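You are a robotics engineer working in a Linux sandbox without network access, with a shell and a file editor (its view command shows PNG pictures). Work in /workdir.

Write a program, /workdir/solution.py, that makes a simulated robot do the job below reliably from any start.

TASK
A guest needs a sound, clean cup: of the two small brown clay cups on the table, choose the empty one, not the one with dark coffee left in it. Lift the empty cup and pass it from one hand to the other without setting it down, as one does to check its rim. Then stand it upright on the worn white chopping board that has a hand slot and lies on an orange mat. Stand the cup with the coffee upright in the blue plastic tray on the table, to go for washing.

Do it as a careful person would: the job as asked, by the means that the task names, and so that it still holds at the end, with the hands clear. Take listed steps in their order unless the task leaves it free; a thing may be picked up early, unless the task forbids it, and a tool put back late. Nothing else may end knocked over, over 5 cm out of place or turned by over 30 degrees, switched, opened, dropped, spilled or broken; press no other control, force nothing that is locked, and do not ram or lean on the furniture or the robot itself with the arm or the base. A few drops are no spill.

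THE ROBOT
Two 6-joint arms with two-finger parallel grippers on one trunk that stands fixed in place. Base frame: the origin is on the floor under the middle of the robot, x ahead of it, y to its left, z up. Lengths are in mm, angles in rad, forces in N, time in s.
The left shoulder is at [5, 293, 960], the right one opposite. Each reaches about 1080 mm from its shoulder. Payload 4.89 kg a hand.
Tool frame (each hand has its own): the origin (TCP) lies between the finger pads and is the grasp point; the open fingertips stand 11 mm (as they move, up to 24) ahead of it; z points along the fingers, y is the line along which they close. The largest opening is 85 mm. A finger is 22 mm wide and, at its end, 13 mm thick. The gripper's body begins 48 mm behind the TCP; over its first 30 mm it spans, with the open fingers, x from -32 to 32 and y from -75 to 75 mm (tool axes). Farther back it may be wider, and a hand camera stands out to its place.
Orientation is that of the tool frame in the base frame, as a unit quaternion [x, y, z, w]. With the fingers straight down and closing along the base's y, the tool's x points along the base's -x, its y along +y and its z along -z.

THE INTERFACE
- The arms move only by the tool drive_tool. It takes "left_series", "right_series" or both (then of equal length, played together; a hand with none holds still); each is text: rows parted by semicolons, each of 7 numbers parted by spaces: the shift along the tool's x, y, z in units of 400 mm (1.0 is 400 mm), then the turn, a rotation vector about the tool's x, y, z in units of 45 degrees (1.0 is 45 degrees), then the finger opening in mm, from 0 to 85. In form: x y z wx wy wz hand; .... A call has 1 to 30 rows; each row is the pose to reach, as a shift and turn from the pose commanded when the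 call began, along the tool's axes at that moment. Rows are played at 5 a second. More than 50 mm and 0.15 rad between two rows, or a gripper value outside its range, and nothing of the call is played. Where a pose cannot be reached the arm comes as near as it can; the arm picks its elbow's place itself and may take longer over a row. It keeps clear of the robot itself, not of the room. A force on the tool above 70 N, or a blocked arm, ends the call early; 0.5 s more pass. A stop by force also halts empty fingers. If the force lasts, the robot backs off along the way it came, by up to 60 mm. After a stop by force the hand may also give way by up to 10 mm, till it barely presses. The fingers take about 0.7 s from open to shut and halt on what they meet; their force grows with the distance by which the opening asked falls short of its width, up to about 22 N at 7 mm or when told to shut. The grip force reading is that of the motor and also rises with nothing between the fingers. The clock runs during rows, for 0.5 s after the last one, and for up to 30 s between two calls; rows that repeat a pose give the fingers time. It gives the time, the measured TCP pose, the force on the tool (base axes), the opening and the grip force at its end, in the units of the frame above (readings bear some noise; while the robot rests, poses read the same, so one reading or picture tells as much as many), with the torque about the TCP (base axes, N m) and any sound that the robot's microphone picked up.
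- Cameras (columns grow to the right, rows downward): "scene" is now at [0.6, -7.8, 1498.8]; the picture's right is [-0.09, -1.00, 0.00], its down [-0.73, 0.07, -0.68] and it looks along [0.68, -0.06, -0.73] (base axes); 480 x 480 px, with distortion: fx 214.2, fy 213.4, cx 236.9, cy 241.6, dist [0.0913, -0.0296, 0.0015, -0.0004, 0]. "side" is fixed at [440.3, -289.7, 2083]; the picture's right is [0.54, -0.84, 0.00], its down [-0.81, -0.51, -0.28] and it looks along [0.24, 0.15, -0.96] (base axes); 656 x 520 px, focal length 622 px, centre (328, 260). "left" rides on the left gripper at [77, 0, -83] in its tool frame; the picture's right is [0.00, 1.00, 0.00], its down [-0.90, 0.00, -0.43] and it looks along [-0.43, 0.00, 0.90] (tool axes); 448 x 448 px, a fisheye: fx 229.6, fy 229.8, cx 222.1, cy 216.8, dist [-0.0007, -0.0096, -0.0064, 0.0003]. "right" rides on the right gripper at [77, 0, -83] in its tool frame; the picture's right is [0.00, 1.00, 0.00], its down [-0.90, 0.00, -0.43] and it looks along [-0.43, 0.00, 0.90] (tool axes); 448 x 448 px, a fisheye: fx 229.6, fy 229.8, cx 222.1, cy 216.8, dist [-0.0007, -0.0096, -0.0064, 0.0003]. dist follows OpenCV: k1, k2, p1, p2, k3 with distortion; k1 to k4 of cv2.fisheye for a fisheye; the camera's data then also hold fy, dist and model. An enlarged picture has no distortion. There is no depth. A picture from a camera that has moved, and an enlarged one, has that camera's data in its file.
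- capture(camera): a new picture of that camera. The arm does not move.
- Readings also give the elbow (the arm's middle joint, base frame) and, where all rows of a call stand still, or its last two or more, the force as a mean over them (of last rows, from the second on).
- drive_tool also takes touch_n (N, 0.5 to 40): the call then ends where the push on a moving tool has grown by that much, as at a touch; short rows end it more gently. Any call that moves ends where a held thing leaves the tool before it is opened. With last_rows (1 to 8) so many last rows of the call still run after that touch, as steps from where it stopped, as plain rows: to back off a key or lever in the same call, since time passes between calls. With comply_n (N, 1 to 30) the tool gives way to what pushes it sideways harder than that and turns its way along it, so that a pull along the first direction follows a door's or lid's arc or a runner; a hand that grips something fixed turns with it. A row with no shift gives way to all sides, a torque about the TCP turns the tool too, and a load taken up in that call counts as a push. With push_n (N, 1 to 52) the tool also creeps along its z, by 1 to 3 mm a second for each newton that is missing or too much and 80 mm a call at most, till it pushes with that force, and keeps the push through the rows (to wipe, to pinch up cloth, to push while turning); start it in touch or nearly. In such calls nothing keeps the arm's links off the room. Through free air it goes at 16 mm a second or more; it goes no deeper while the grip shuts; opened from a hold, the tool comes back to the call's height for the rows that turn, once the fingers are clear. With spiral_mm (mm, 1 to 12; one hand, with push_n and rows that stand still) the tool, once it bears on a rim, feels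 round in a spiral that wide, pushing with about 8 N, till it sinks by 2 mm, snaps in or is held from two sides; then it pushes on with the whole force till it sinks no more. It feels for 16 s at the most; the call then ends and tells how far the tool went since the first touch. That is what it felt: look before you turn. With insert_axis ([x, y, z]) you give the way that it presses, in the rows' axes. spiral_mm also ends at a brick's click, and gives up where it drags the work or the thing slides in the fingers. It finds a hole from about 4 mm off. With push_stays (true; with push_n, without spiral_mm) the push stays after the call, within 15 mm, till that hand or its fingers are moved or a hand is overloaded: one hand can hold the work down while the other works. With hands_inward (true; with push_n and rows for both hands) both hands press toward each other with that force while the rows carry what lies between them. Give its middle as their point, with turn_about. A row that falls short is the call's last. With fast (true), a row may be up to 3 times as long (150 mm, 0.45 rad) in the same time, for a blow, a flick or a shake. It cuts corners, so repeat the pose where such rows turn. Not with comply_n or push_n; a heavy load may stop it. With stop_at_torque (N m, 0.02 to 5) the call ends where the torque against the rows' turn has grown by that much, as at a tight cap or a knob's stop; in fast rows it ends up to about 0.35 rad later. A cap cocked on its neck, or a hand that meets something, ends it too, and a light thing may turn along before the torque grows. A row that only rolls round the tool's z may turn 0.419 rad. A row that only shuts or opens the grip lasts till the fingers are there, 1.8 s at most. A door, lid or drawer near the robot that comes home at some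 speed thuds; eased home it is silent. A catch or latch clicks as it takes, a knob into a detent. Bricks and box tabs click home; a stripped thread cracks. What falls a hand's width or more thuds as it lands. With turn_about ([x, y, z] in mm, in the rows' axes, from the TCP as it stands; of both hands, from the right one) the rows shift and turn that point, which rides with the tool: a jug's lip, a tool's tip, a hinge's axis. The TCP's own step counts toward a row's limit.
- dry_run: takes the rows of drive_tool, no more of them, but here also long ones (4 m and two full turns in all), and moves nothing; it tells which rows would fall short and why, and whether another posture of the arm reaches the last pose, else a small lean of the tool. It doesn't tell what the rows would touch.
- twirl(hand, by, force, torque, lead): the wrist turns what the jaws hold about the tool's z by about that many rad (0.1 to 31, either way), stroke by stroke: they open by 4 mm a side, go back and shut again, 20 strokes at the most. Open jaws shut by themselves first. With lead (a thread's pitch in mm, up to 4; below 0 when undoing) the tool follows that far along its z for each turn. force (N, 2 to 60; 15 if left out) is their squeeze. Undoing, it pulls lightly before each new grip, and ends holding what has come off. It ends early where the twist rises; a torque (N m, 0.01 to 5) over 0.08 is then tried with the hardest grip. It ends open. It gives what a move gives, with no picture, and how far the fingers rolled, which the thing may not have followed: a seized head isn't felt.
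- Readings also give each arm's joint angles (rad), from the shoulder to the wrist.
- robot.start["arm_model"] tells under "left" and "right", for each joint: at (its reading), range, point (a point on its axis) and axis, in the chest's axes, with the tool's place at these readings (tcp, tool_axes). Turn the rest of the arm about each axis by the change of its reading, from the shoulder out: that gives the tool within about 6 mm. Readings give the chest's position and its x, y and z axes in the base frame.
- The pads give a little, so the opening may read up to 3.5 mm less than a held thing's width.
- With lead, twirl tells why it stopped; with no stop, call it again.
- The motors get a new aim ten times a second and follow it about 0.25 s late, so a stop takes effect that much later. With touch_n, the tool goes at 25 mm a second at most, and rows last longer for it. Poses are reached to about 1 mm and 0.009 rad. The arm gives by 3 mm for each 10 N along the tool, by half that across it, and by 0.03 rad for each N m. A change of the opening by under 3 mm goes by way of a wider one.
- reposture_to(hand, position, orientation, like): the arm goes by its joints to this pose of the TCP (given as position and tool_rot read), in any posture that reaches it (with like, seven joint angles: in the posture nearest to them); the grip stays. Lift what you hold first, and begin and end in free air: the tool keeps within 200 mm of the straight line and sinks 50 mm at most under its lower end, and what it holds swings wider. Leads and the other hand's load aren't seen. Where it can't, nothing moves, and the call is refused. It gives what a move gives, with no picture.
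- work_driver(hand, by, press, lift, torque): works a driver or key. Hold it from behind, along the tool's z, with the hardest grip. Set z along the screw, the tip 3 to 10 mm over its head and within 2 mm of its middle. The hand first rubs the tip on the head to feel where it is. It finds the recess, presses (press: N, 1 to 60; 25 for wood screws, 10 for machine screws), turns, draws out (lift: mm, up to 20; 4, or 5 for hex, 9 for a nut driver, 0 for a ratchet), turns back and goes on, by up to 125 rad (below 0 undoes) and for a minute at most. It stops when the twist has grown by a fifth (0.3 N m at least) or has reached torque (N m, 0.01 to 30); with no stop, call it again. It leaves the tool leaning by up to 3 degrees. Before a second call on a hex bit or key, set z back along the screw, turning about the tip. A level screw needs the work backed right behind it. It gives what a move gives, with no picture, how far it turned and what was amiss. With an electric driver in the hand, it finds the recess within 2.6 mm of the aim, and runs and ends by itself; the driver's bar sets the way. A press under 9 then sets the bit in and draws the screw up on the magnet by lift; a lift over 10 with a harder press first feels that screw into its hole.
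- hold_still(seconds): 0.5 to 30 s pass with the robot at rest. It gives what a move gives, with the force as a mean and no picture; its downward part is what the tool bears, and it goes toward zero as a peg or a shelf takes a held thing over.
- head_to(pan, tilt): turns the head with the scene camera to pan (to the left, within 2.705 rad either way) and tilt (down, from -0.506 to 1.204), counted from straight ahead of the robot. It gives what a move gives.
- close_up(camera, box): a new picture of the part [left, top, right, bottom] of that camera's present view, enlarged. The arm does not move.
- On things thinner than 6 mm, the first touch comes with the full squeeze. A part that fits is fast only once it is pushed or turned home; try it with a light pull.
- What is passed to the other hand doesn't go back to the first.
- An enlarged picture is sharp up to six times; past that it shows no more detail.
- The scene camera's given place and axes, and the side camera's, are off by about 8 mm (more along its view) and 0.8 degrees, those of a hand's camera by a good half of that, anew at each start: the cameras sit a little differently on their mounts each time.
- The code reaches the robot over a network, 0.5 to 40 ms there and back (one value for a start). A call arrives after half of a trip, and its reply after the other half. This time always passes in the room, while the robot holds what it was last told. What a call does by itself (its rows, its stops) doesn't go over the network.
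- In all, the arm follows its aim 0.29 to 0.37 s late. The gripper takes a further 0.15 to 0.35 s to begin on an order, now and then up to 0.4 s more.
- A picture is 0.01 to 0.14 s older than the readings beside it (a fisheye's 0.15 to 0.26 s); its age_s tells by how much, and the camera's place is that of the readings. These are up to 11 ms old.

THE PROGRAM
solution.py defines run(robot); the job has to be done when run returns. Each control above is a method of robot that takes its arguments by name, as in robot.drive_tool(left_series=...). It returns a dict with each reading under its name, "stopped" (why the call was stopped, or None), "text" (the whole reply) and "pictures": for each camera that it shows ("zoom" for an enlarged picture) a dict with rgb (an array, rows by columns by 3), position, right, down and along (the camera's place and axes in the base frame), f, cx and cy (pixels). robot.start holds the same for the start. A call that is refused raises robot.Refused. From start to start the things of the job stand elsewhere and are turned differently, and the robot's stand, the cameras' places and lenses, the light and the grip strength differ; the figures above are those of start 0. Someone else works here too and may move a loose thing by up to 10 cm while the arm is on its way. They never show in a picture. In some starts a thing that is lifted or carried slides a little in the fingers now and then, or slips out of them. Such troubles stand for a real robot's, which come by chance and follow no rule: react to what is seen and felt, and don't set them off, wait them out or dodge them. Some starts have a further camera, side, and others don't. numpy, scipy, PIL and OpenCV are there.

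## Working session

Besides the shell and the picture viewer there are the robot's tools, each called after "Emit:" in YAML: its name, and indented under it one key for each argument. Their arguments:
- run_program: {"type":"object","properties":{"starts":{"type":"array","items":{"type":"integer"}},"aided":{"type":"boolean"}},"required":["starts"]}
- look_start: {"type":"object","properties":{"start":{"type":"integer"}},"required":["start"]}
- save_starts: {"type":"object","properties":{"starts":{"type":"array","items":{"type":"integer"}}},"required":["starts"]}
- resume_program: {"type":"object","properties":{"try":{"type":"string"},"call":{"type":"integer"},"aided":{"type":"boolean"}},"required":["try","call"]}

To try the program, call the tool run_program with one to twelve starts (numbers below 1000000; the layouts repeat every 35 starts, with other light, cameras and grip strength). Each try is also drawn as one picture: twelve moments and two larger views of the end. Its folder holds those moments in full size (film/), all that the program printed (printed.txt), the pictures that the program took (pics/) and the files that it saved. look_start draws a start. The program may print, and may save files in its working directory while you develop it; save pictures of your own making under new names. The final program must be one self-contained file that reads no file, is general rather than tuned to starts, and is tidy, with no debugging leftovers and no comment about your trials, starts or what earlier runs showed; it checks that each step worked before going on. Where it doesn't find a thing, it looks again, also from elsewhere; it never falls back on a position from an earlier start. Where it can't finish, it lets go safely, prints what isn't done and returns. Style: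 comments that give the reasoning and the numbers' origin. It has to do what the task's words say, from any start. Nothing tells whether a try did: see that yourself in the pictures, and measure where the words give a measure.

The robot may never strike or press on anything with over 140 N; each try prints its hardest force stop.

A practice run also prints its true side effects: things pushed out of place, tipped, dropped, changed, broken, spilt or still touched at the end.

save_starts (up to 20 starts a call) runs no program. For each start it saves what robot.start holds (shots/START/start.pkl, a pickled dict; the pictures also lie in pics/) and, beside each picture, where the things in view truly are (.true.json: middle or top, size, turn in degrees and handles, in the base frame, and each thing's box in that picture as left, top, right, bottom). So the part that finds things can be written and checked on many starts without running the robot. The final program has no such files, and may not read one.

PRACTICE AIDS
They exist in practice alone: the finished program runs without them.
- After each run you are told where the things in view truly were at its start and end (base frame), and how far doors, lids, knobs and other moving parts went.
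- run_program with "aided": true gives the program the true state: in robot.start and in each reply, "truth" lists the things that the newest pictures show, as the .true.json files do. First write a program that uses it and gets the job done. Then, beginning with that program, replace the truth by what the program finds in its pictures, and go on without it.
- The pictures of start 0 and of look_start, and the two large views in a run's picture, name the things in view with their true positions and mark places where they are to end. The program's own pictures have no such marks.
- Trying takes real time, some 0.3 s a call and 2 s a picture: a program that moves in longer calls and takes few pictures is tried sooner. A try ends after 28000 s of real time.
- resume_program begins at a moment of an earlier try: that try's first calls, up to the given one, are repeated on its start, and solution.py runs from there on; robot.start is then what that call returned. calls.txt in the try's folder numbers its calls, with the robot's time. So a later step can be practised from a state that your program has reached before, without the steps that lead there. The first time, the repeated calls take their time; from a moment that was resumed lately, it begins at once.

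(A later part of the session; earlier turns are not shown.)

View /workdir/dev/scene0.png

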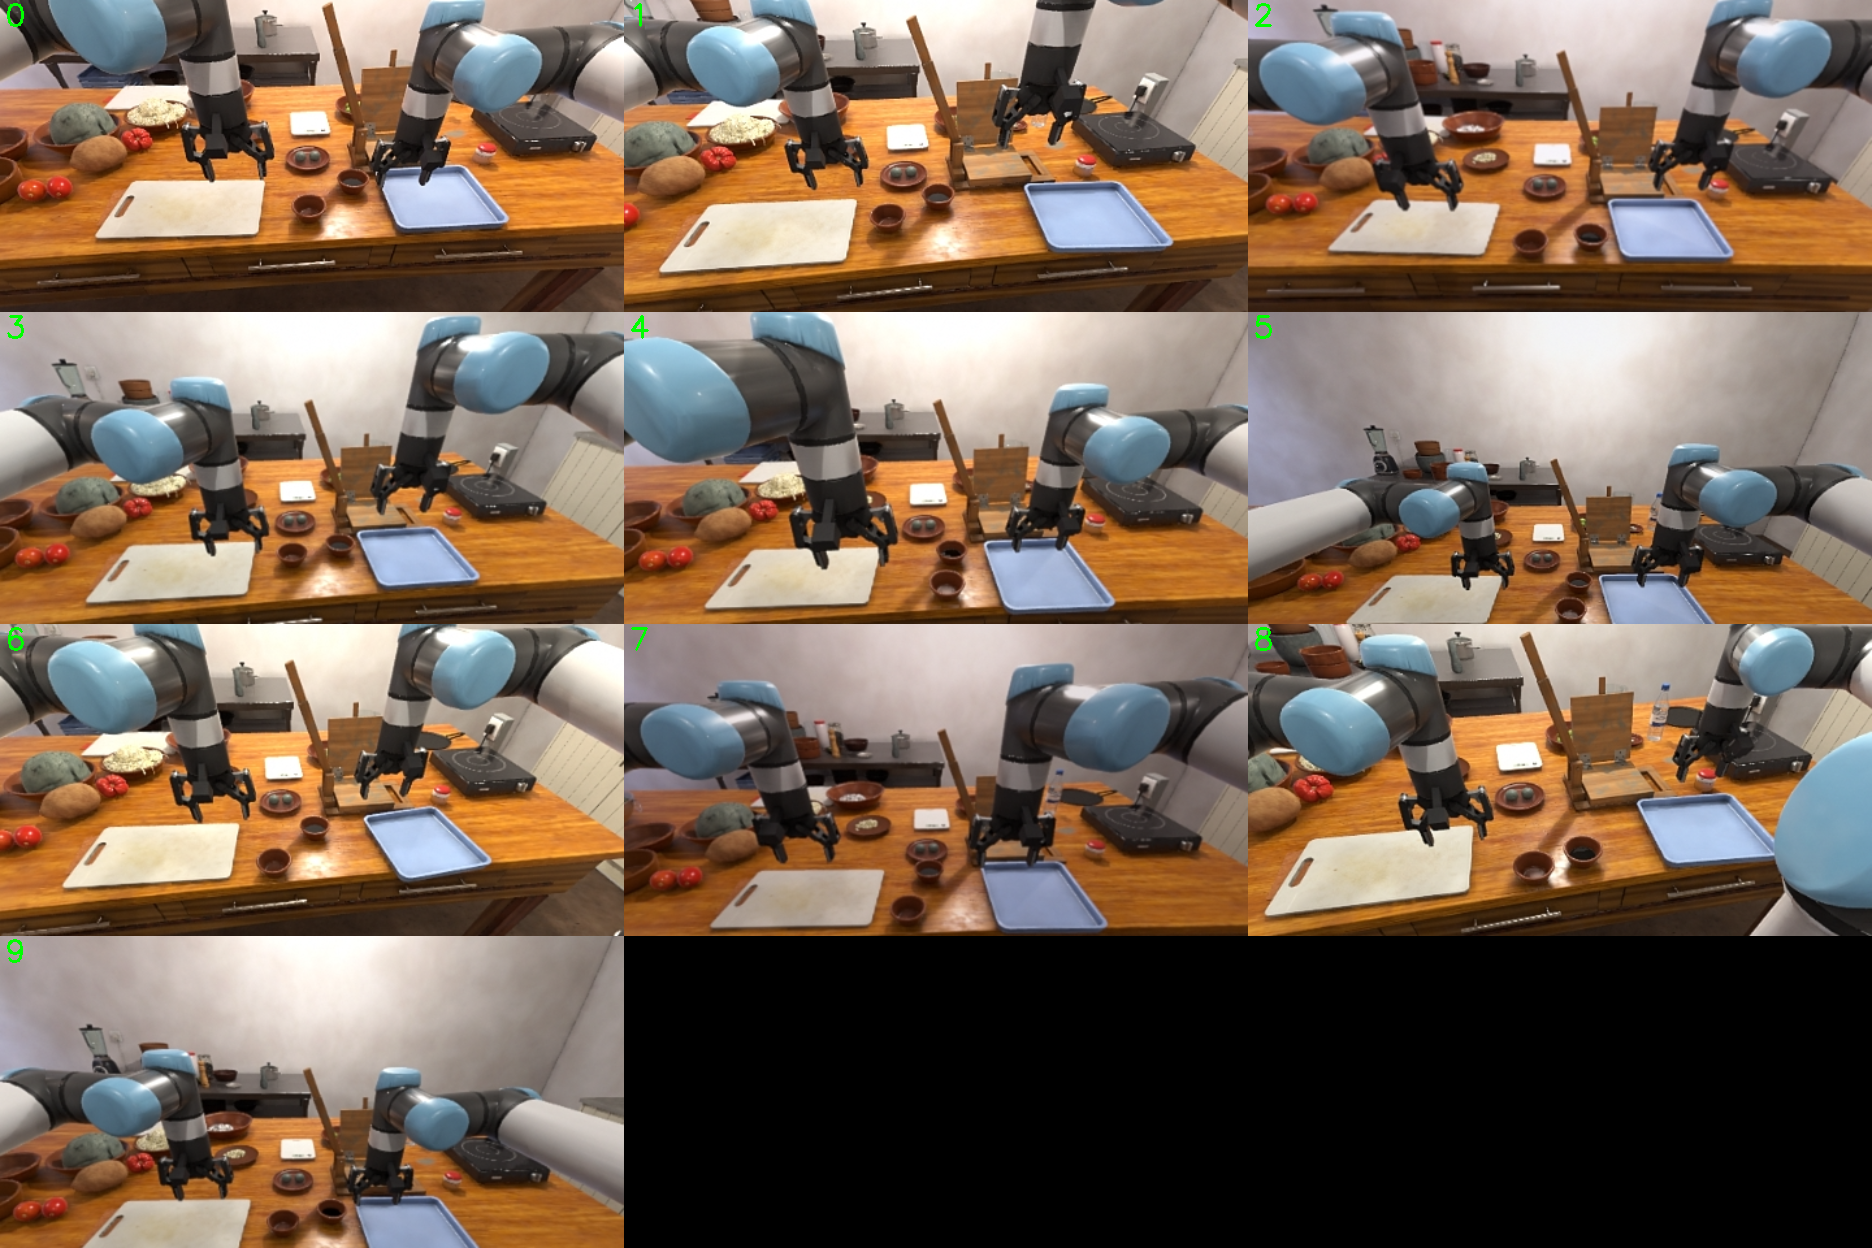

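View /workdir/dev/scene1.png

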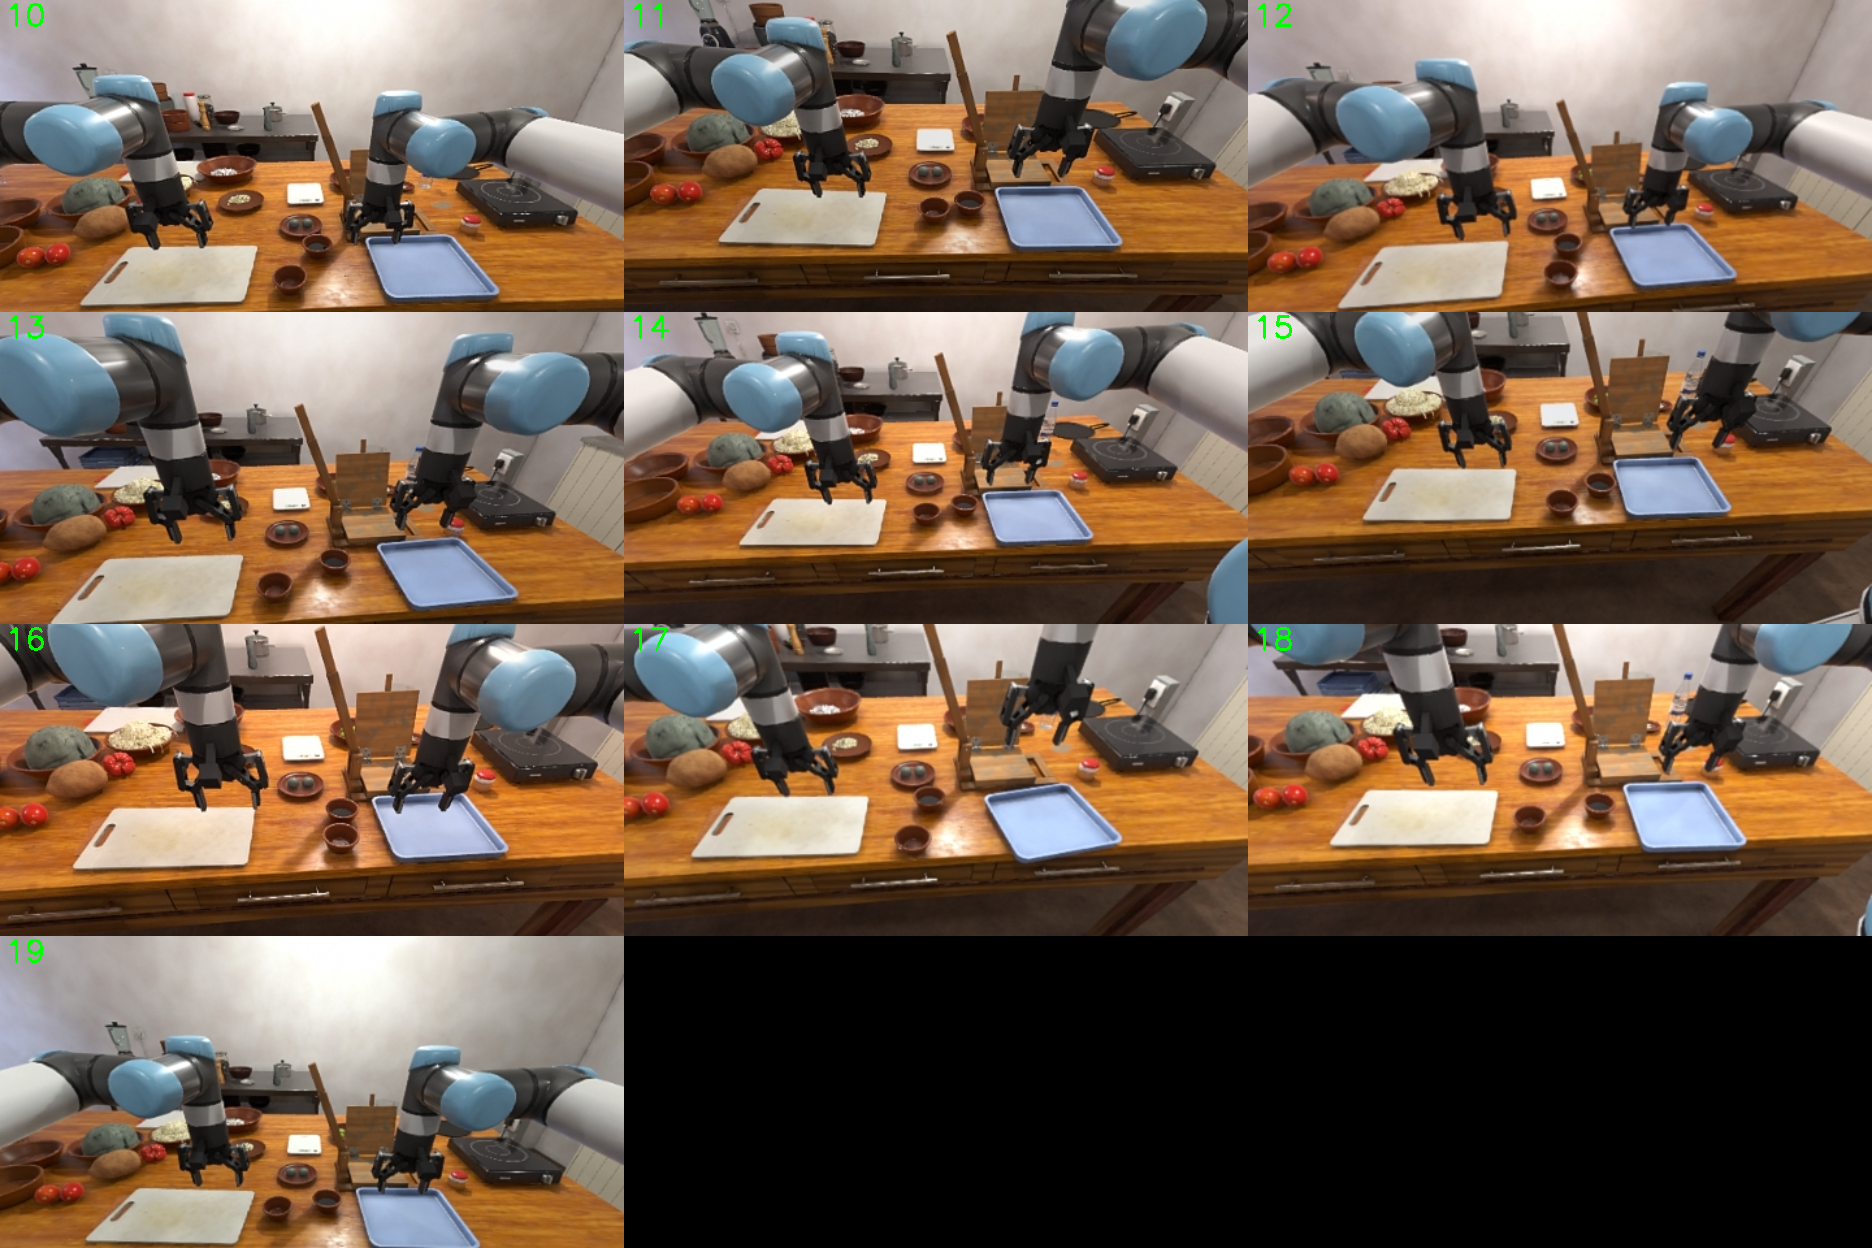

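```bash
cd /workdir && cat > dev/lib0.py <<'E'
import numpy as np, cv2, pickle
from scipy.spatial.transform import Rotation as Rot
DOWN = Rot.from_quat([0,1,0,0])
class Bot:
    def __init__(s, robot):
        s.r=robot; s.last=robot.start; s.grip={h:min(85,robot.start[h+'_grip_width']) for h in('left','right')}; s.n=0
    def pose(s,h): return np.array(s.last[h+'_position'],float), Rot.from_quat(s.last[h+'_tool_rot'])
    def rows(s,h,p,R,g,n):
        p0,R0=s.pose(h); d=R0.inv().apply(np.array(p)-p0); w=(R0.inv()*R).as_rotvec()
        return ';'.join(' '.join(f'{v:.5f}' for v in [*(d*t/400),*(w*t/(np.pi/4)),g]) for t in np.arange(1,n+1)/n)
    def move(s,step=35,turn=0.12,extra={},**tg):
        n=1
        for h,(p,R,*g) in tg.items():
            p0,R0=s.pose(h); n=max(n,int(np.ceil(np.linalg.norm(p-p0)/step)),int(np.ceil((R0.inv()*R).magnitude()/turn)))
            if g: s.grip[h]=g[0]
        n=min(n,30)
        s.last=s.r.drive_tool(**{h+'_series':s.rows(h,v[0],v[1],s.grip[h],n) for h,v in tg.items()},**extra)
        if s.last['stopped']: print('STOP',s.last['stopped'])
        return s.last
    def dry(s,**tg):
        return s.r.dry_run(**{h+'_series':s.rows(h,v[0],v[1],v[2],4) for h,v in tg.items()})
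    def shot(s,cam,name=None,box=None):
        r=s.r.capture(camera=cam) if box is None else s.r.close_up(camera=cam,box=box)
        p=r['pictures'][cam if box is None else 'zoom']
        if name: pickle.dump((p,{k:v for k,v in r.items() if k!='pictures'}),open(name+'.pkl','wb'))
        return p
E
cat dev/lib0.py > solution.py; cat >> solution.py <<'E'
def run(robot):
    b=Bot(robot)
    print(robot.start.keys())
    cups=sorted([np.array(t['centre']) for t in robot.start['truth'] if 'cup' in t['name']],key=lambda c:c[0])
    print(cups)
    e=cups[0]; c=cups[-1]
    r=b.move(left=(np.array([500,350,1150.]),DOWN),right=(np.array([e[0],e[1],1080.]),DOWN))
    print(r['text']); print(r.keys(), r['pictures'].keys())
    b.shot('right','a0')
    b.move(right=(np.array([e[0]+20,e[1],1000.]),DOWN))
    b.shot('right','a1')
    b.shot('right','a1z',[122,100,322,300])
    # level look from the table's edge
    R=Rot.from_euler('y',-75,degrees=True)*DOWN
    b.move(right=(np.array([500,e[1],1100.]),DOWN))
    R=Rot.from_euler('y',-45,degrees=True)*DOWN
    r=b.move(right=(np.array([480,e[1],980.]),R))
    print(r['text'])
    b.shot('right','a2')
    r=b.move(right=(np.array([480,e[1],940.]),R))
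    b.shot('right','a3')
    b.shot('right','a3z',[162,160,282,280])
    b.move(right=(np.array([480,e[1],1100.]),DOWN))
    b.move(right=(np.array([c[0]-10,c[1],1010.]),DOWN))
    b.shot('right','a4')
    b.shot('right','a4z',[122,130,322,330])
    b.move(right=(np.array([c[0]-10,c[1],1010.]),DOWN,10))
    b.shot('right','a5')
    b.move(right=(np.array([550,-300,1100.]),DOWN,10))
    b.shot('scene','a6',[190,160,310,280])
E
```

```text
(no output)
```

Emit:
run_program:
  starts: [0]
  aided: true

```text
start 0: the program ran to its end; ended at 18 s after 19 calls; force stops 0; side effects: none; picture: runs/003_start0/film.png
truly, at the start (base frame, mm): clay salsa cup middle [651.0, -51.0, 926.0], turned -130.0 degrees; worn chopping board top [724.0, 323.0, 911.0], turned -93.0 degrees; clay salsa cup middle [779.0, -209.0, 926.0], turned -175.0 degrees; plastic tray middle [700.0, -460.0, 914.0], turned -90.0 degrees; worn chopping board middle [724.0, 323.0, 906.0], turned -93.0 degrees
truly, at the end (base frame, mm): clay salsa cup middle [651.0, -51.0, 926.0], turned -130.0 degrees; worn chopping board top [724.0, 323.0, 911.0], turned -93.0 degrees; clay salsa cup middle [779.0, -209.0, 926.0], turned -175.0 degrees; plastic tray middle [700.0, -460.0, 914.0], turned -90.0 degrees; worn chopping board middle [724.0, 323.0, 906.0], turned -93.0 degrees; non-slip mat middle [758.0, 438.0, 901.0], turned -85.0 degrees; tortilla press lever middle [970.0, -201.0, 1170.0], turned to 112.0 degrees (shut -1.0, open 112.0); fourth table drawer middle [734.0, -565.0, 782.0], slid to 0.0 (shut 0.0, open 330.0)
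truly, parts that move: third table drawer slides from 0 (shut) to 330 (open) mm: 0 at the start, 0 to 0 on the way, 0 at the end; tortilla press lever turns from -1 (shut) to 112 (open) degrees: 112 at the start, 112 to 112 on the way, 112 at the end; tortilla press lid turns from 0 (shut) to 108 (open) degrees: 108 at the start, 108 to 108 on the way, 108 at the end; fourth table drawer slides from 0 (shut) to 330 (open) mm: 0 at the start, 0 to 0 on the way, 0 at the end
lbow', 'right_position', 'right_tool_rot', 'right_force', 'right_wrist_torque', 'right_grip_width', 'right_finger_force', 'right_joint angles', 'right_elbow', 'chest position', 'chest axes', 'head pan, tilt', 'truth', 'pictures', 'arm_model'])
[array([651., -51., 926.]), array([ 779., -209.,  926.])]
time: 2.3
left_position: [500.1, 351.1, 1148.7]
left_tool_rot: [0.0, 1.0, -0.002, 0.0]
left_force: [-0.4, 0.2, 0.1]
left_wrist_torque: [-0.05, 0.02, -0.01]
left_grip_width: 85.3
left_finger_force: 0.1
left_joint angles: [-0.152, -0.159, 0.0, 1.7, 1.541, 1.567, -0.152]
left_elbow: [-2.3, 403.4, 1381.9]
right_position: [653.7, -51.5, 1080.0]
right_tool_rot: [0.0, 1.0, 0.0, 0.0]
right_force: [-0.2, -0.6, 0.7]
right_wrist_torque: [-0.04, 0.02, 0.03]
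right_grip_width: 85.2
right_finger_force: 0.0
right_joint angles: [0.361, 0.475, 0.0, 1.136, 1.611, 1.571, 0.363]
right_elbow: [238.4, -347.4, 1337.4]
left joints allow a turn about the tool's z of: [2.793, -3.142]
right joints allow a turn about the tool's z of: [2.618, -3.316]
chest position: [0.0, -0.0, 960.1]
chest axes: [[1.0, 0.0001, 0.0], [-0.0001, 1.0, -0.0001], [0.0, 0.0001, 1.0]]
head pan, tilt: [-0.091, 0.817]
dict_keys(['stopped', 'text', 'time', 'left_position', 'left_tool_rot', 'left_force', 'left_wrist_torque', 'left_grip_width', 'left_finger_force', 'left_joint angles', 'left_elbow', 'right_position', 'right_tool_rot', 'right_force', 'right_wrist_torque', 'right_grip_width', 'right_finger_force', 'right_joint angles', 'right_elbow', "left joints allow a turn about the tool's z of", "right joints allow a turn about the tool's z of", 'chest position', 'chest axes', 'head pan, tilt', 'truth', 'pictures']) dict_keys([])
time: 7.9
left_position: [499.8, 350.8, 1147.9]
left_tool_rot: [0.0, 1.0, 0.0, 0.0]
left_force: [0.0, 0.0, -0.7]
left_wrist_torque: [0.01, 0.01, 0.0]
left_grip_width: 85.3
left_finger_force: 0.0
left_joint angles: [-0.15, -0.159, 0.0, 1.703, 1.545, 1.571, -0.15]
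left_elbow: [-2.3, 403.4, 1381.9]
right_position: [480.2, -48.5, 978.7]
right_tool_rot: [-0.001, 0.925, -0.003, 0.38]
right_force: [-0.1, -0.1, 0.0]
right_wrist_torque: [-0.01, -0.01, -0.01]
right_grip_width: 85.2
right_finger_force: 0.1
right_joint angles: [0.677, 0.194, 0.0, 2.199, 3.047, 2.03, 0.517]
right_elbow: [120.9, -365.8, 1375.6]
right joints allow a turn about the tool's z of: [2.443, -3.491]
chest position: [0.0, -0.1, 960.1]
chest axes: [[1.0, 0.0, 0.0], [0.0, 1.0, 0.0], [0.0, 0.0, 1.0]]
head pan, tilt: [-0.091, 0.817]
```

```bash
cd /workdir && ls -R runs/003_start0; cat runs/003_start0/calls.txt | cut -c1-200; cat > dev/mont.py <<'E'
import sys, cv2, numpy as np, os
out=sys.argv[1]; cols=int(sys.argv[2]); sz=int(sys.argv[3]); fs=sys.argv[4:]
ims=[]
for f in fs:
    im=cv2.imread(f); s=sz/max(im.shape[:2]); im=cv2.resize(im,None,fx=s,fy=s,interpolation=cv2.INTER_CUBIC if s>1 else cv2.INTER_AREA)
    c=np.zeros((sz,sz,3),np.uint8); c[:im.shape[0],:im.shape[1]]=im[:sz,:sz]; cv2.putText(c,os.path.basename(f)[:-4],(3,14),0,.45,(0,255,0),1); ims.append(c)
while len(ims)%cols: ims.append(np.zeros((sz,sz,3),np.uint8))
cv2.imwrite(out,np.vstack([np.hstack(ims[i:i+cols]) for i in range(0,len(ims),cols)]))
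E
python3 dev/mont.py dev/m.png 3 560 $(ls runs/003_start0/pics/*.png | grep -v 000_)
```

```text
runs/003_start0:
a0.pkl
a1.pkl
a1z.pkl
a2.pkl
a3.pkl
a3z.pkl
a4.pkl
a4z.pkl
a5.pkl
a6.pkl
calls.txt
film
film.png
pics
printed.txt
solution.py

runs/003_start0/film:
00_0s.png
01_0s.png
02_6s.png
03_6s.png
04_6s.png
05_11s.png
06_11s.png
07_18s.png
08_18s.png
09_18s.png
10_18s.png
11_18s.png

runs/003_start0/pics:
000_left.json
000_left.png
000_right.json
000_right.png
000_scene.json
000_scene.png
000_side.json
000_side.png
002_right.json
002_right.png
004_right.json
004_right.png
005_zoom.json
005_zoom.png
009_right.json
009_right.png
011_right.json
011_right.png
012_zoom.json
012_zoom.png
016_right.json
016_right.png
017_zoom.json
017_zoom.png
019_right.json
019_right.png
022_zoom.json
022_zoom.png
1 2.3 s drive_tool
2 2.4 s capture
3 3.7 s drive_tool
4 3.7 s capture
5 3.8 s close_up
6 5.7 s drive_tool
7 7.9 s drive_tool
8 7.9 s capture
9 9.0 s drive_tool
10 9.1 s capture
11 9.1 s close_up
12 11.2 s drive_tool
13 13.9 s drive_tool
14 13.9 s capture
15 14.0 s close_up
16 15.5 s drive_tool
17 15.6 s capture
18 18.1 s drive_tool
19 18.1 s close_up
```

View /workdir/dev/m.png

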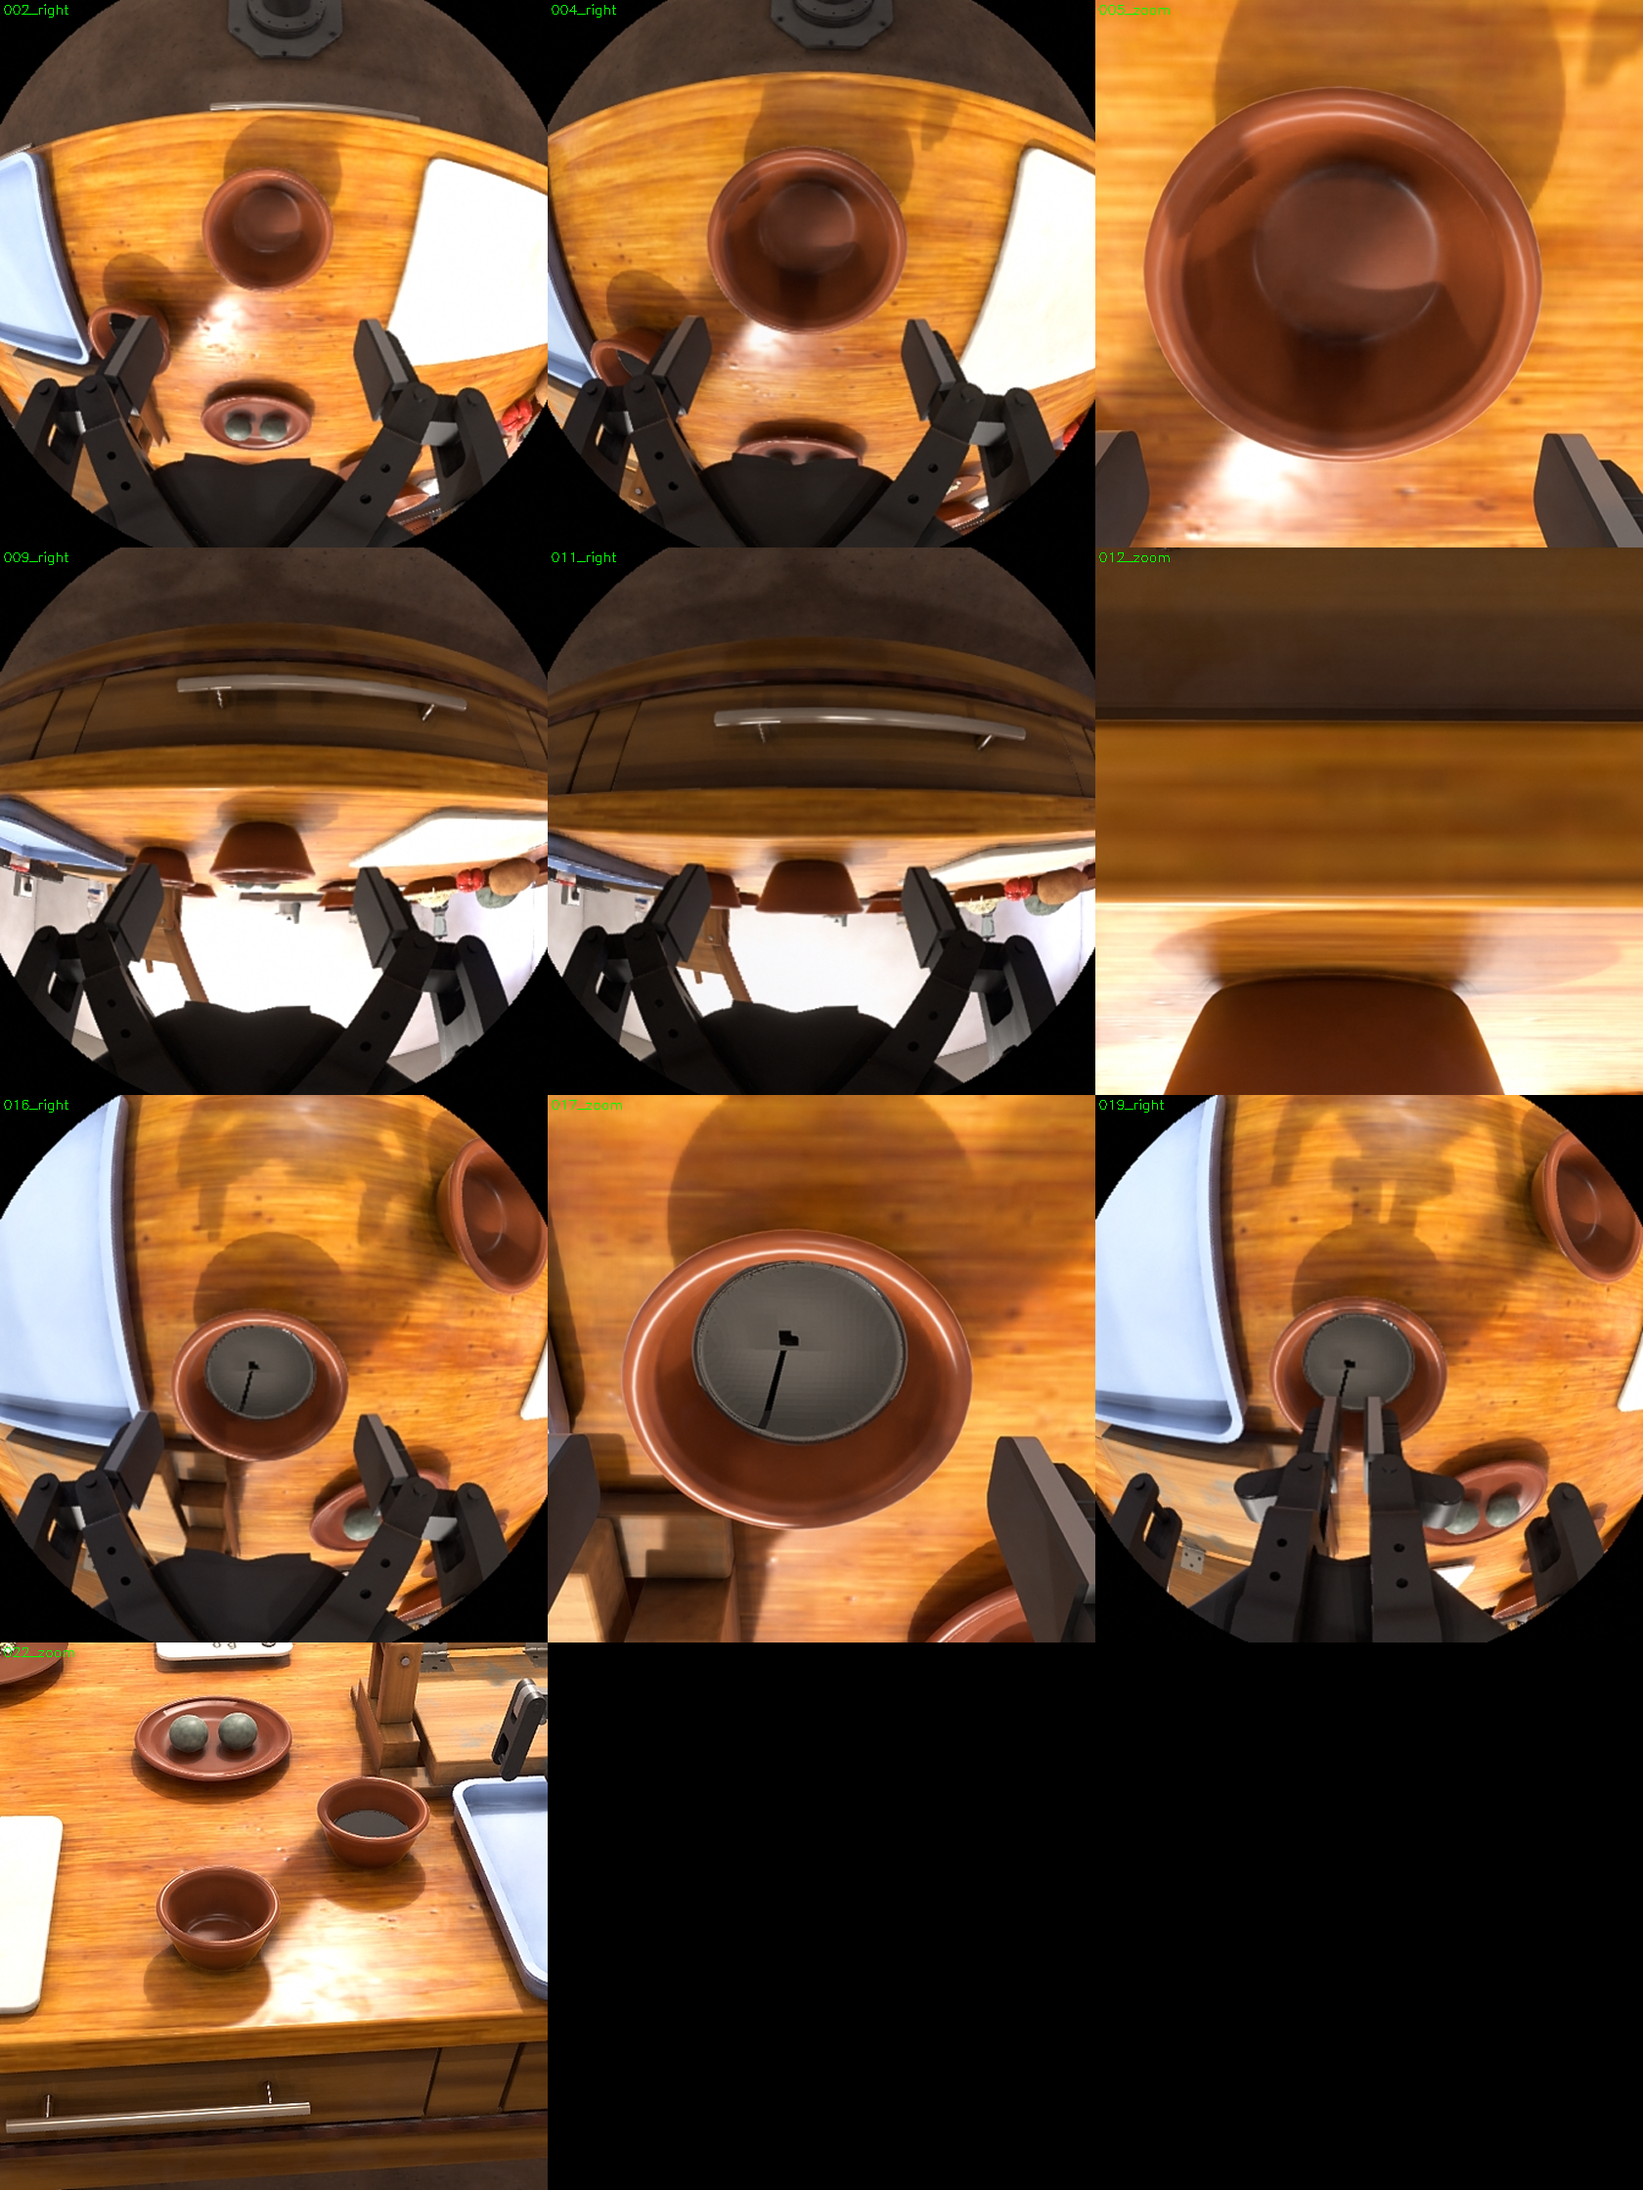

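```bash
cd /workdir && cat > dev/cam.py <<'E'
import numpy as np, cv2, pickle
def project(p,P):
    d=np.asarray(P,float)-p['position']; x=d@p['right']; y=d@p['down']; z=d@p['along']
    k=p.get('dist'); fy=p.get('fy',p['f'])
    if p.get('model')=='fisheye':
        r=np.hypot(x,y)+1e-9; t=np.arctan2(r,z); td=t*(1+k[0]*t**2+k[1]*t**4+k[2]*t**6+k[3]*t**8); u=x/r*td; v=y/r*td
    else:
        u=x/z; v=y/z
        if k is not None:
            r2=u*u+v*v; s=1+k[0]*r2+k[1]*r2**2+k[4]*r2**3
            u,v=u*s+2*k[2]*u*v+k[3]*(r2+2*u*u), v*s+k[2]*(r2+2*v*v)+2*k[3]*u*v
    return np.stack([p['cx']+p['f']*u,p['cy']+fy*v],-1)
def plane(p,o,a,b,n,m,s):
    i,j=np.meshgrid((np.arange(n)-n/2)*s,(np.arange(m)-m/2)*s)
    uv=project(p,np.array(o)+i[...,None]*np.array(a)+j[...,None]*np.array(b)).astype(np.float32)
    return cv2.remap(p['rgb'],uv[...,0],uv[...,1],cv2.INTER_CUBIC)
def grid(im,s,step=10):
    im=im.copy(); m,n=im.shape[:2]; ov=im.copy()
    for k in range(-40,41):
        cv2.line(ov,(int(n/2+k*step/s),0),(int(n/2+k*step/s),m),(0,255,255) if k%5 else (0,0,255),1); cv2.line(ov,(0,int(m/2+k*step/s)),(n,int(m/2+k*step/s)),(0,255,255) if k%5 else (0,0,255),1)
    return cv2.addWeighted(im,.7,ov,.3,0)
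E
cat > dev/t1.py <<'E'
import sys; sys.path.insert(0,'dev')
from cam import *
L=lambda n: pickle.load(open(f'runs/003_start0/{n}.pkl','rb'))[0]
print({k:(v if k!='rgb' else v.shape) for k,v in L('a1z').items()})
print(L('a3')['position'],L('a1')['position'],L('a4')['position'])
s=.2
a=grid(plane(L('a3'),[651,-51,930],[0,-1,0],[0,0,-1],700,500,s),s)
b=grid(plane(L('a2'),[651,-51,930],[0,-1,0],[0,0,-1],700,500,s),s)
c=grid(plane(L('a1z'),[651,-51,949],[0,-1,0],[-1,0,0],700,700,s),s)
d=grid(plane(L('a4z'),[779,-209,949],[0,-1,0],[-1,0,0],700,700,s),s)
cv2.imwrite('dev/m.png',np.vstack([np.hstack([a,b]),np.hstack([c,d])])[...,::-1])
E
python3 dev/t1.py
```

```text
{'position': array([ 593.2,  -50.6, 1083.3]), 'right': array([-8.0e-04,  1.0e+00,  2.8e-03]), 'down': array([ 9.024e-01, -5.000e-04,  4.309e-01]), 'along': array([ 0.4309,  0.0029, -0.9024]), 'f': 433.2, 'cx': 224.0, 'cy': 266.3, 'age_s': 0.232, 'rgb': (448, 448, 3)}
[365.2 -49.2 946.6] [ 593.2  -50.6 1083.3] [ 687.6 -207.9 1090.9]
```

View /workdir/dev/m.png

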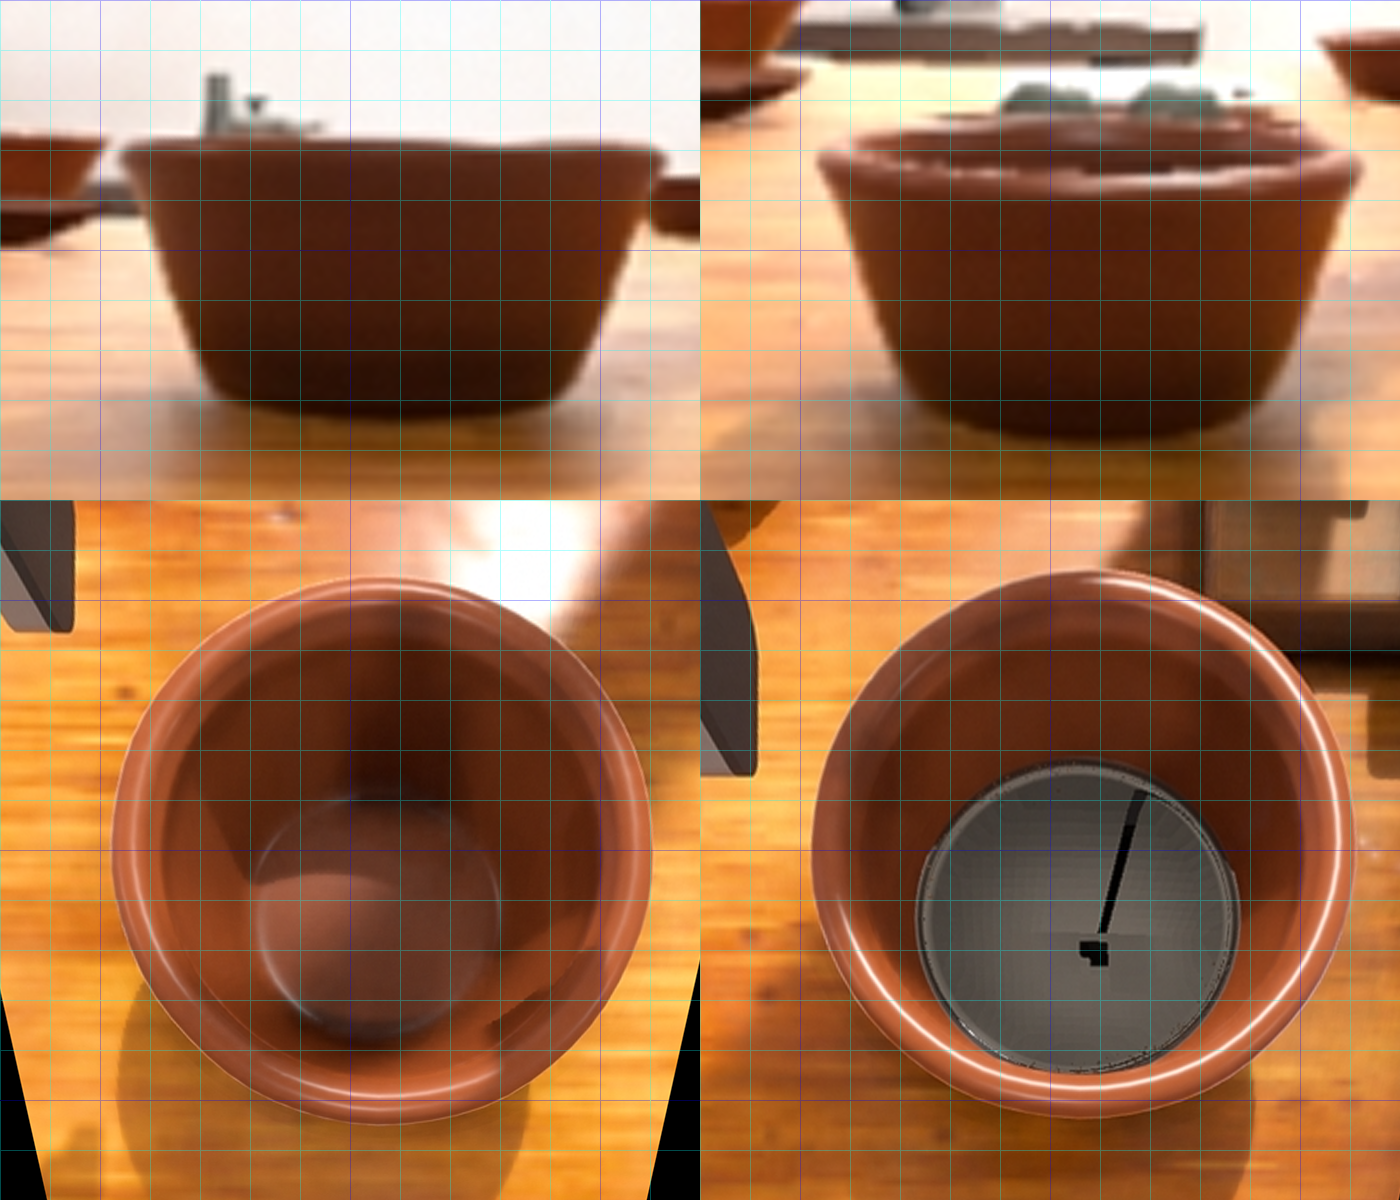

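```bash
cd /workdir && cat > dev/lib0.py <<'E'
import numpy as np, cv2, pickle
from scipy.spatial.transform import Rotation as Rot
np.set_printoptions(precision=2,suppress=True)
DOWN = Rot.from_quat([0,1,0,0])
UP=np.array([0,0,1.])
class Bot:
    def __init__(s, robot):
        s.r=robot; s.last=robot.start; s.grip={h:min(85,robot.start[h+'_grip_width']) for h in('left','right')}
        s.cmd={h:s.pose(h) for h in('left','right')}
    def pose(s,h): return np.array(s.last[h+'_position'],float), Rot.from_quat(s.last[h+'_tool_rot'])
    def rows(s,h,p,R,g,n,still=2):
        p0,R0=s.cmd[h]; d=R0.inv().apply(np.array(p)-p0); w=(R0.inv()*R).as_rotvec()
        return ';'.join(' '.join(f'{v:.5f}' for v in [*(d*t/400),*(w*t/(np.pi/4)),g]) for t in list(np.arange(1,n+1)/n)+[1]*still)
    def move(s,step=35,turn=0.12,extra={},still=2,**tg):
        n=1
        for h,(p,R,*g) in tg.items():
            p0,R0=s.cmd[h]; n=max(n,int(np.ceil(np.linalg.norm(p-p0)/step)),int(np.ceil((R0.inv()*R).magnitude()/turn)))
            if g: s.grip[h]=g[0]
        n=min(n,30-still)
        s.last=s.r.drive_tool(**{h+'_series':s.rows(h,v[0],v[1],s.grip[h],n,still) for h,v in tg.items()},**extra)
        for h,v in tg.items():
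            s.cmd[h]=(np.array(v[0],float),v[1])
            e=np.linalg.norm(s.pose(h)[0]-v[0])
            if s.last['stopped'] or e>4: print('STOP',h,s.last['stopped'],'err',s.pose(h)[0]-v[0]); s.cmd[h]=s.pose(h)
        return s.last
    def fingers(s,h,g,still=5): return s.move(still=still,**{h:(*s.cmd[h],g)})
    def dry(s,**tg):
        return s.r.dry_run(**{h+'_series':s.rows(h,v[0],v[1],v[2],4,0) for h,v in tg.items()})
    def shot(s,cam,name=None,box=None):
        r=s.r.capture(camera=cam) if box is None else s.r.close_up(camera=cam,box=box)
        p=r['pictures'][cam if box is None else 'zoom']; s.truth=r.get('truth')
        if name: pickle.dump((p,{k:v for k,v in r.items() if k!='pictures'}),open(name+'.pkl','wb'))
        return p
    def cups(s): return sorted([t for t in s.truth if 'cup' in t['name']],key=lambda t:t['centre'][0])
    def say(s,h,tag=''):
        r=s.last; print(tag,h,'t',r['time'],'pos',r[h+'_position'],'F',r[h+'_force'],'T',r[h+'_wrist_torque'],'w',r[h+'_grip_width'],'gf',r[h+'_finger_force'],{k:v for k,v in r.items() if 'mean' in k or 'sound' in k})
def pinch(foot,az,lean,twist,depth,sign):
    u=np.array([np.cos(np.radians(az)),np.sin(np.radians(az)),0]); l=np.radians(lean)
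    z=-(np.cos(l)*UP+np.sin(l)*u); y=sign*(np.cos(l)*u-np.sin(l)*UP)
    R=Rot.from_matrix(np.column_stack([np.cross(y,z),y,z]))*Rot.from_euler('y',twist,degrees=True)
    top=foot+52*UP+49*u
    return top+R.apply([0,0,depth-24]),R
E
cat dev/lib0.py > solution.py; cat >> solution.py <<'E'
def run(robot):
    b=Bot(robot)
    e=min([np.array(t['centre']) for t in robot.start['truth'] if 'cup' in t['name']],key=lambda c:c[0])-26*UP
    b.move(left=(np.array([550,350,1150.]),DOWN),right=(e+[0,-60,180],DOWN,30))
    for k,(lean,tw,dp) in enumerate([(20,0,28),(14,0,28),(26,0,28),(20,-20,28),(20,0,20)]):
        p,R=pinch(e,-90,lean,tw,dp,-1)
        print('=====',lean,tw,dp)
        b.move(right=(p-R.apply([0,0,60]),R,30)); b.shot('right',f'pre{k}')
        b.move(step=10,right=(p,R)); b.say('right','in')
        b.fingers('right',0); b.say('right','shut'); b.shot('right',f'shut{k}'); print(b.cups()[0])
        b.move(step=10,still=5,right=(p+60*UP,R)); b.say('right','up'); b.shot('right',f'up{k}'); print(b.cups()[0])
        if k==0: print(b.last['text'])
        b.last=robot.hold_still(seconds=2); b.say('right','held')
        b.shot('right'); print(b.cups()[0])
        b.move(step=10,right=(p+12*UP,R))
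        b.move(step=2,extra=dict(touch_n=3),right=(p-8*UP,R)); b.say('right','down')
        if k==0: print(b.last['text'])
        b.fingers('right',30); b.say('right','open')
        p,R=b.cmd['right']; b.move(step=10,right=(p-R.apply([0,0,60]),R)); b.shot('right'); print(b.cups()[0])
        e=np.array(b.cups()[0]['centre'])-26*UP
    f=np.array([620,0,1050.])
    for tw in (0,10,20,30):
        pr,Rr=pinch(f,-90,20,-tw,28,-1); pl,Rl=pinch(f,90,20,tw,28,1)
        b.move(right=(pr,Rr,6),left=(pl-Rl.apply([0,0,80]),Rl,30))
        print(tw,b.dry(left=(pl,Rl,30))['text'][:600])
E
```

```text
(no output)
```

Emit:
run_program:
  starts: [0]
  aided: true

```text
start 0: the program ran to its end; ended at 116 s after 79 calls; force stops 0; side effects: none; picture: runs/004_start0/film.png
truly, at the start (base frame, mm): clay salsa cup middle [651.0, -51.0, 926.0], turned -130.0 degrees; worn chopping board top [724.0, 323.0, 911.0], turned -93.0 degrees; clay salsa cup middle [779.0, -209.0, 926.0], turned -175.0 degrees; plastic tray middle [700.0, -460.0, 914.0], turned -90.0 degrees; worn chopping board middle [724.0, 323.0, 906.0], turned -93.0 degrees
truly, at the end (base frame, mm): clay salsa cup middle [657.0, -49.0, 926.0], turned -136.0 degrees; worn chopping board top [724.0, 323.0, 911.0], turned -93.0 degrees; clay salsa cup middle [779.0, -209.0, 926.0], turned -175.0 degrees; plastic tray middle [700.0, -460.0, 914.0], turned -90.0 degrees; third table drawer middle [734.0, 10.0, 782.0], slid to 0.0 (shut 0.0, open 330.0); worn chopping board middle [724.0, 323.0, 906.0], turned -93.0 degrees; tortilla press lever middle [970.0, -201.0, 1170.0], turned to 112.0 degrees (shut -1.0, open 112.0); masa ball middle [970.0, -43.0, 924.0]; masa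 ball middle [970.0, -97.0, 924.0]; clay side plate middle [970.0, -70.0, 913.0], turned -90.0 degrees
truly, parts that move: third table drawer slides from 0 (shut) to 330 (open) mm: 0 at the start, 0 to 0 on the way, 0 at the end; tortilla press lever turns from -1 (shut) to 112 (open) degrees: 112 at the start, 112 to 112 on the way, 112 at the end
as was asked; the commanded pose now lies on the row's line, as far along as the tool got err [-0.57  0.21  7.93]
down right t 82.8 pos [652.8, -98.5, 948.4] F [-0.4, 0.6, -2.8] T [-0.14, 0.04, -0.02] w 8.0 gf 21.7 {}
open right t 85.1 pos [653.5, -98.5, 948.3] F [-0.8, -0.4, -0.2] T [-0.03, 0.03, 0.01] w 30.5 gf 0.0 {'left_mean force': [0.04, 0.11, 0.18], 'right_mean force': [0.23, 0.16, -0.25]}
{'name': 'clay salsa cup', 'centre': [657.0, -50.0, 926.0], 'size': [104.0, 101.0, 52.0], 'yaw': -135.0, 'tilt': 0, 'foot_top_z': [900.0, 952.0]}
===== 20 0 20
in right t 91.7 pos [658.3, -99.8, 956.9] F [0.1, -0.9, -0.4] T [0.0, 0.01, 0.0] w 30.5 gf 0.1 {'left_mean force': [-0.07, -0.28, -0.21], 'right_mean force': [0.18, 0.04, -0.17]}
shut right t 94.2 pos [658.3, -99.8, 956.5] F [0.0, -1.6, -0.9] T [-0.13, -0.01, 0.01] w 7.4 gf 22.0 {'left_mean force': [-0.02, 0.07, -0.19], 'right_mean force': [-0.32, -0.33, 0.1]}
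{'name': 'clay salsa cup', 'centre': [658.0, -49.0, 926.0], 'size': [104.0, 101.0, 52.0], 'yaw': -137.0, 'tilt': 1, 'foot_top_z': [900.0, 953.0]}
up right t 97.1 pos [655.7, -100.5, 1015.4] F [0.3, 0.7, -1.6] T [-0.14, -0.01, 0.03] w 7.4 gf 22.3 {'left_mean force': [0.06, -0.07, -0.06], 'right_mean force': [0.1, 0.06, -2.47]}
{'name': 'clay salsa cup', 'centre': [656.0, -49.0, 985.0], 'size': [104.0, 101.0, 52.0], 'yaw': -137.0, 'tilt': 1, 'foot_top_z': [959.0, 1012.0]}
held right t 99.7 pos [655.7, -100.5, 1015.5] F [0.9, 0.4, -2.5] T [-0.1, -0.01, -0.01] w 7.4 gf 22.0 {'left_mean force': [-0.08, 0.04, -0.01], 'right_mean force': [-0.07, 0.09, -2.5]}
{'name': 'clay salsa cup', 'centre': [656.0, -49.0, 985.0], 'size': [104.0, 101.0, 52.0], 'yaw': -137.0, 'tilt': 1, 'foot_top_z': [959.0, 1012.0]}
STOP right stopped in row 9 (right hand): the force on the tool changed by as much as was asked; the commanded pose now lies on the row's line, as far along as the tool got err [ 0.2  -0.03  8.34]
down right t 104.1 pos [657.2, -100.4, 956.1] F [-0.1, 0.1, -0.8] T [-0.09, -0.03, 0.04] w 7.4 gf 22.0 {}
open right t 106.6 pos [656.5, -100.4, 956.3] F [-0.2, -0.4, -0.6] T [0.01, 0.0, -0.01] w 29.6 gf 0.0 {'left_mean force': [0.13, 0.08, 0.05], 'right_mean force': [0.22, 0.07, -0.38]}
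{'name': 'clay salsa cup', 'centre': [657.0, -49.0, 926.0], 'size': [104.0, 101.0, 52.0], 'yaw': -136.0, 'tilt': 0, 'foot_top_z': [900.0, 952.0]}
STOP left None err [-2.    3.21 -1.72]
0 every row is in reach
10 every row is in reach
20 every row is in reach
30 every row is in reach
```

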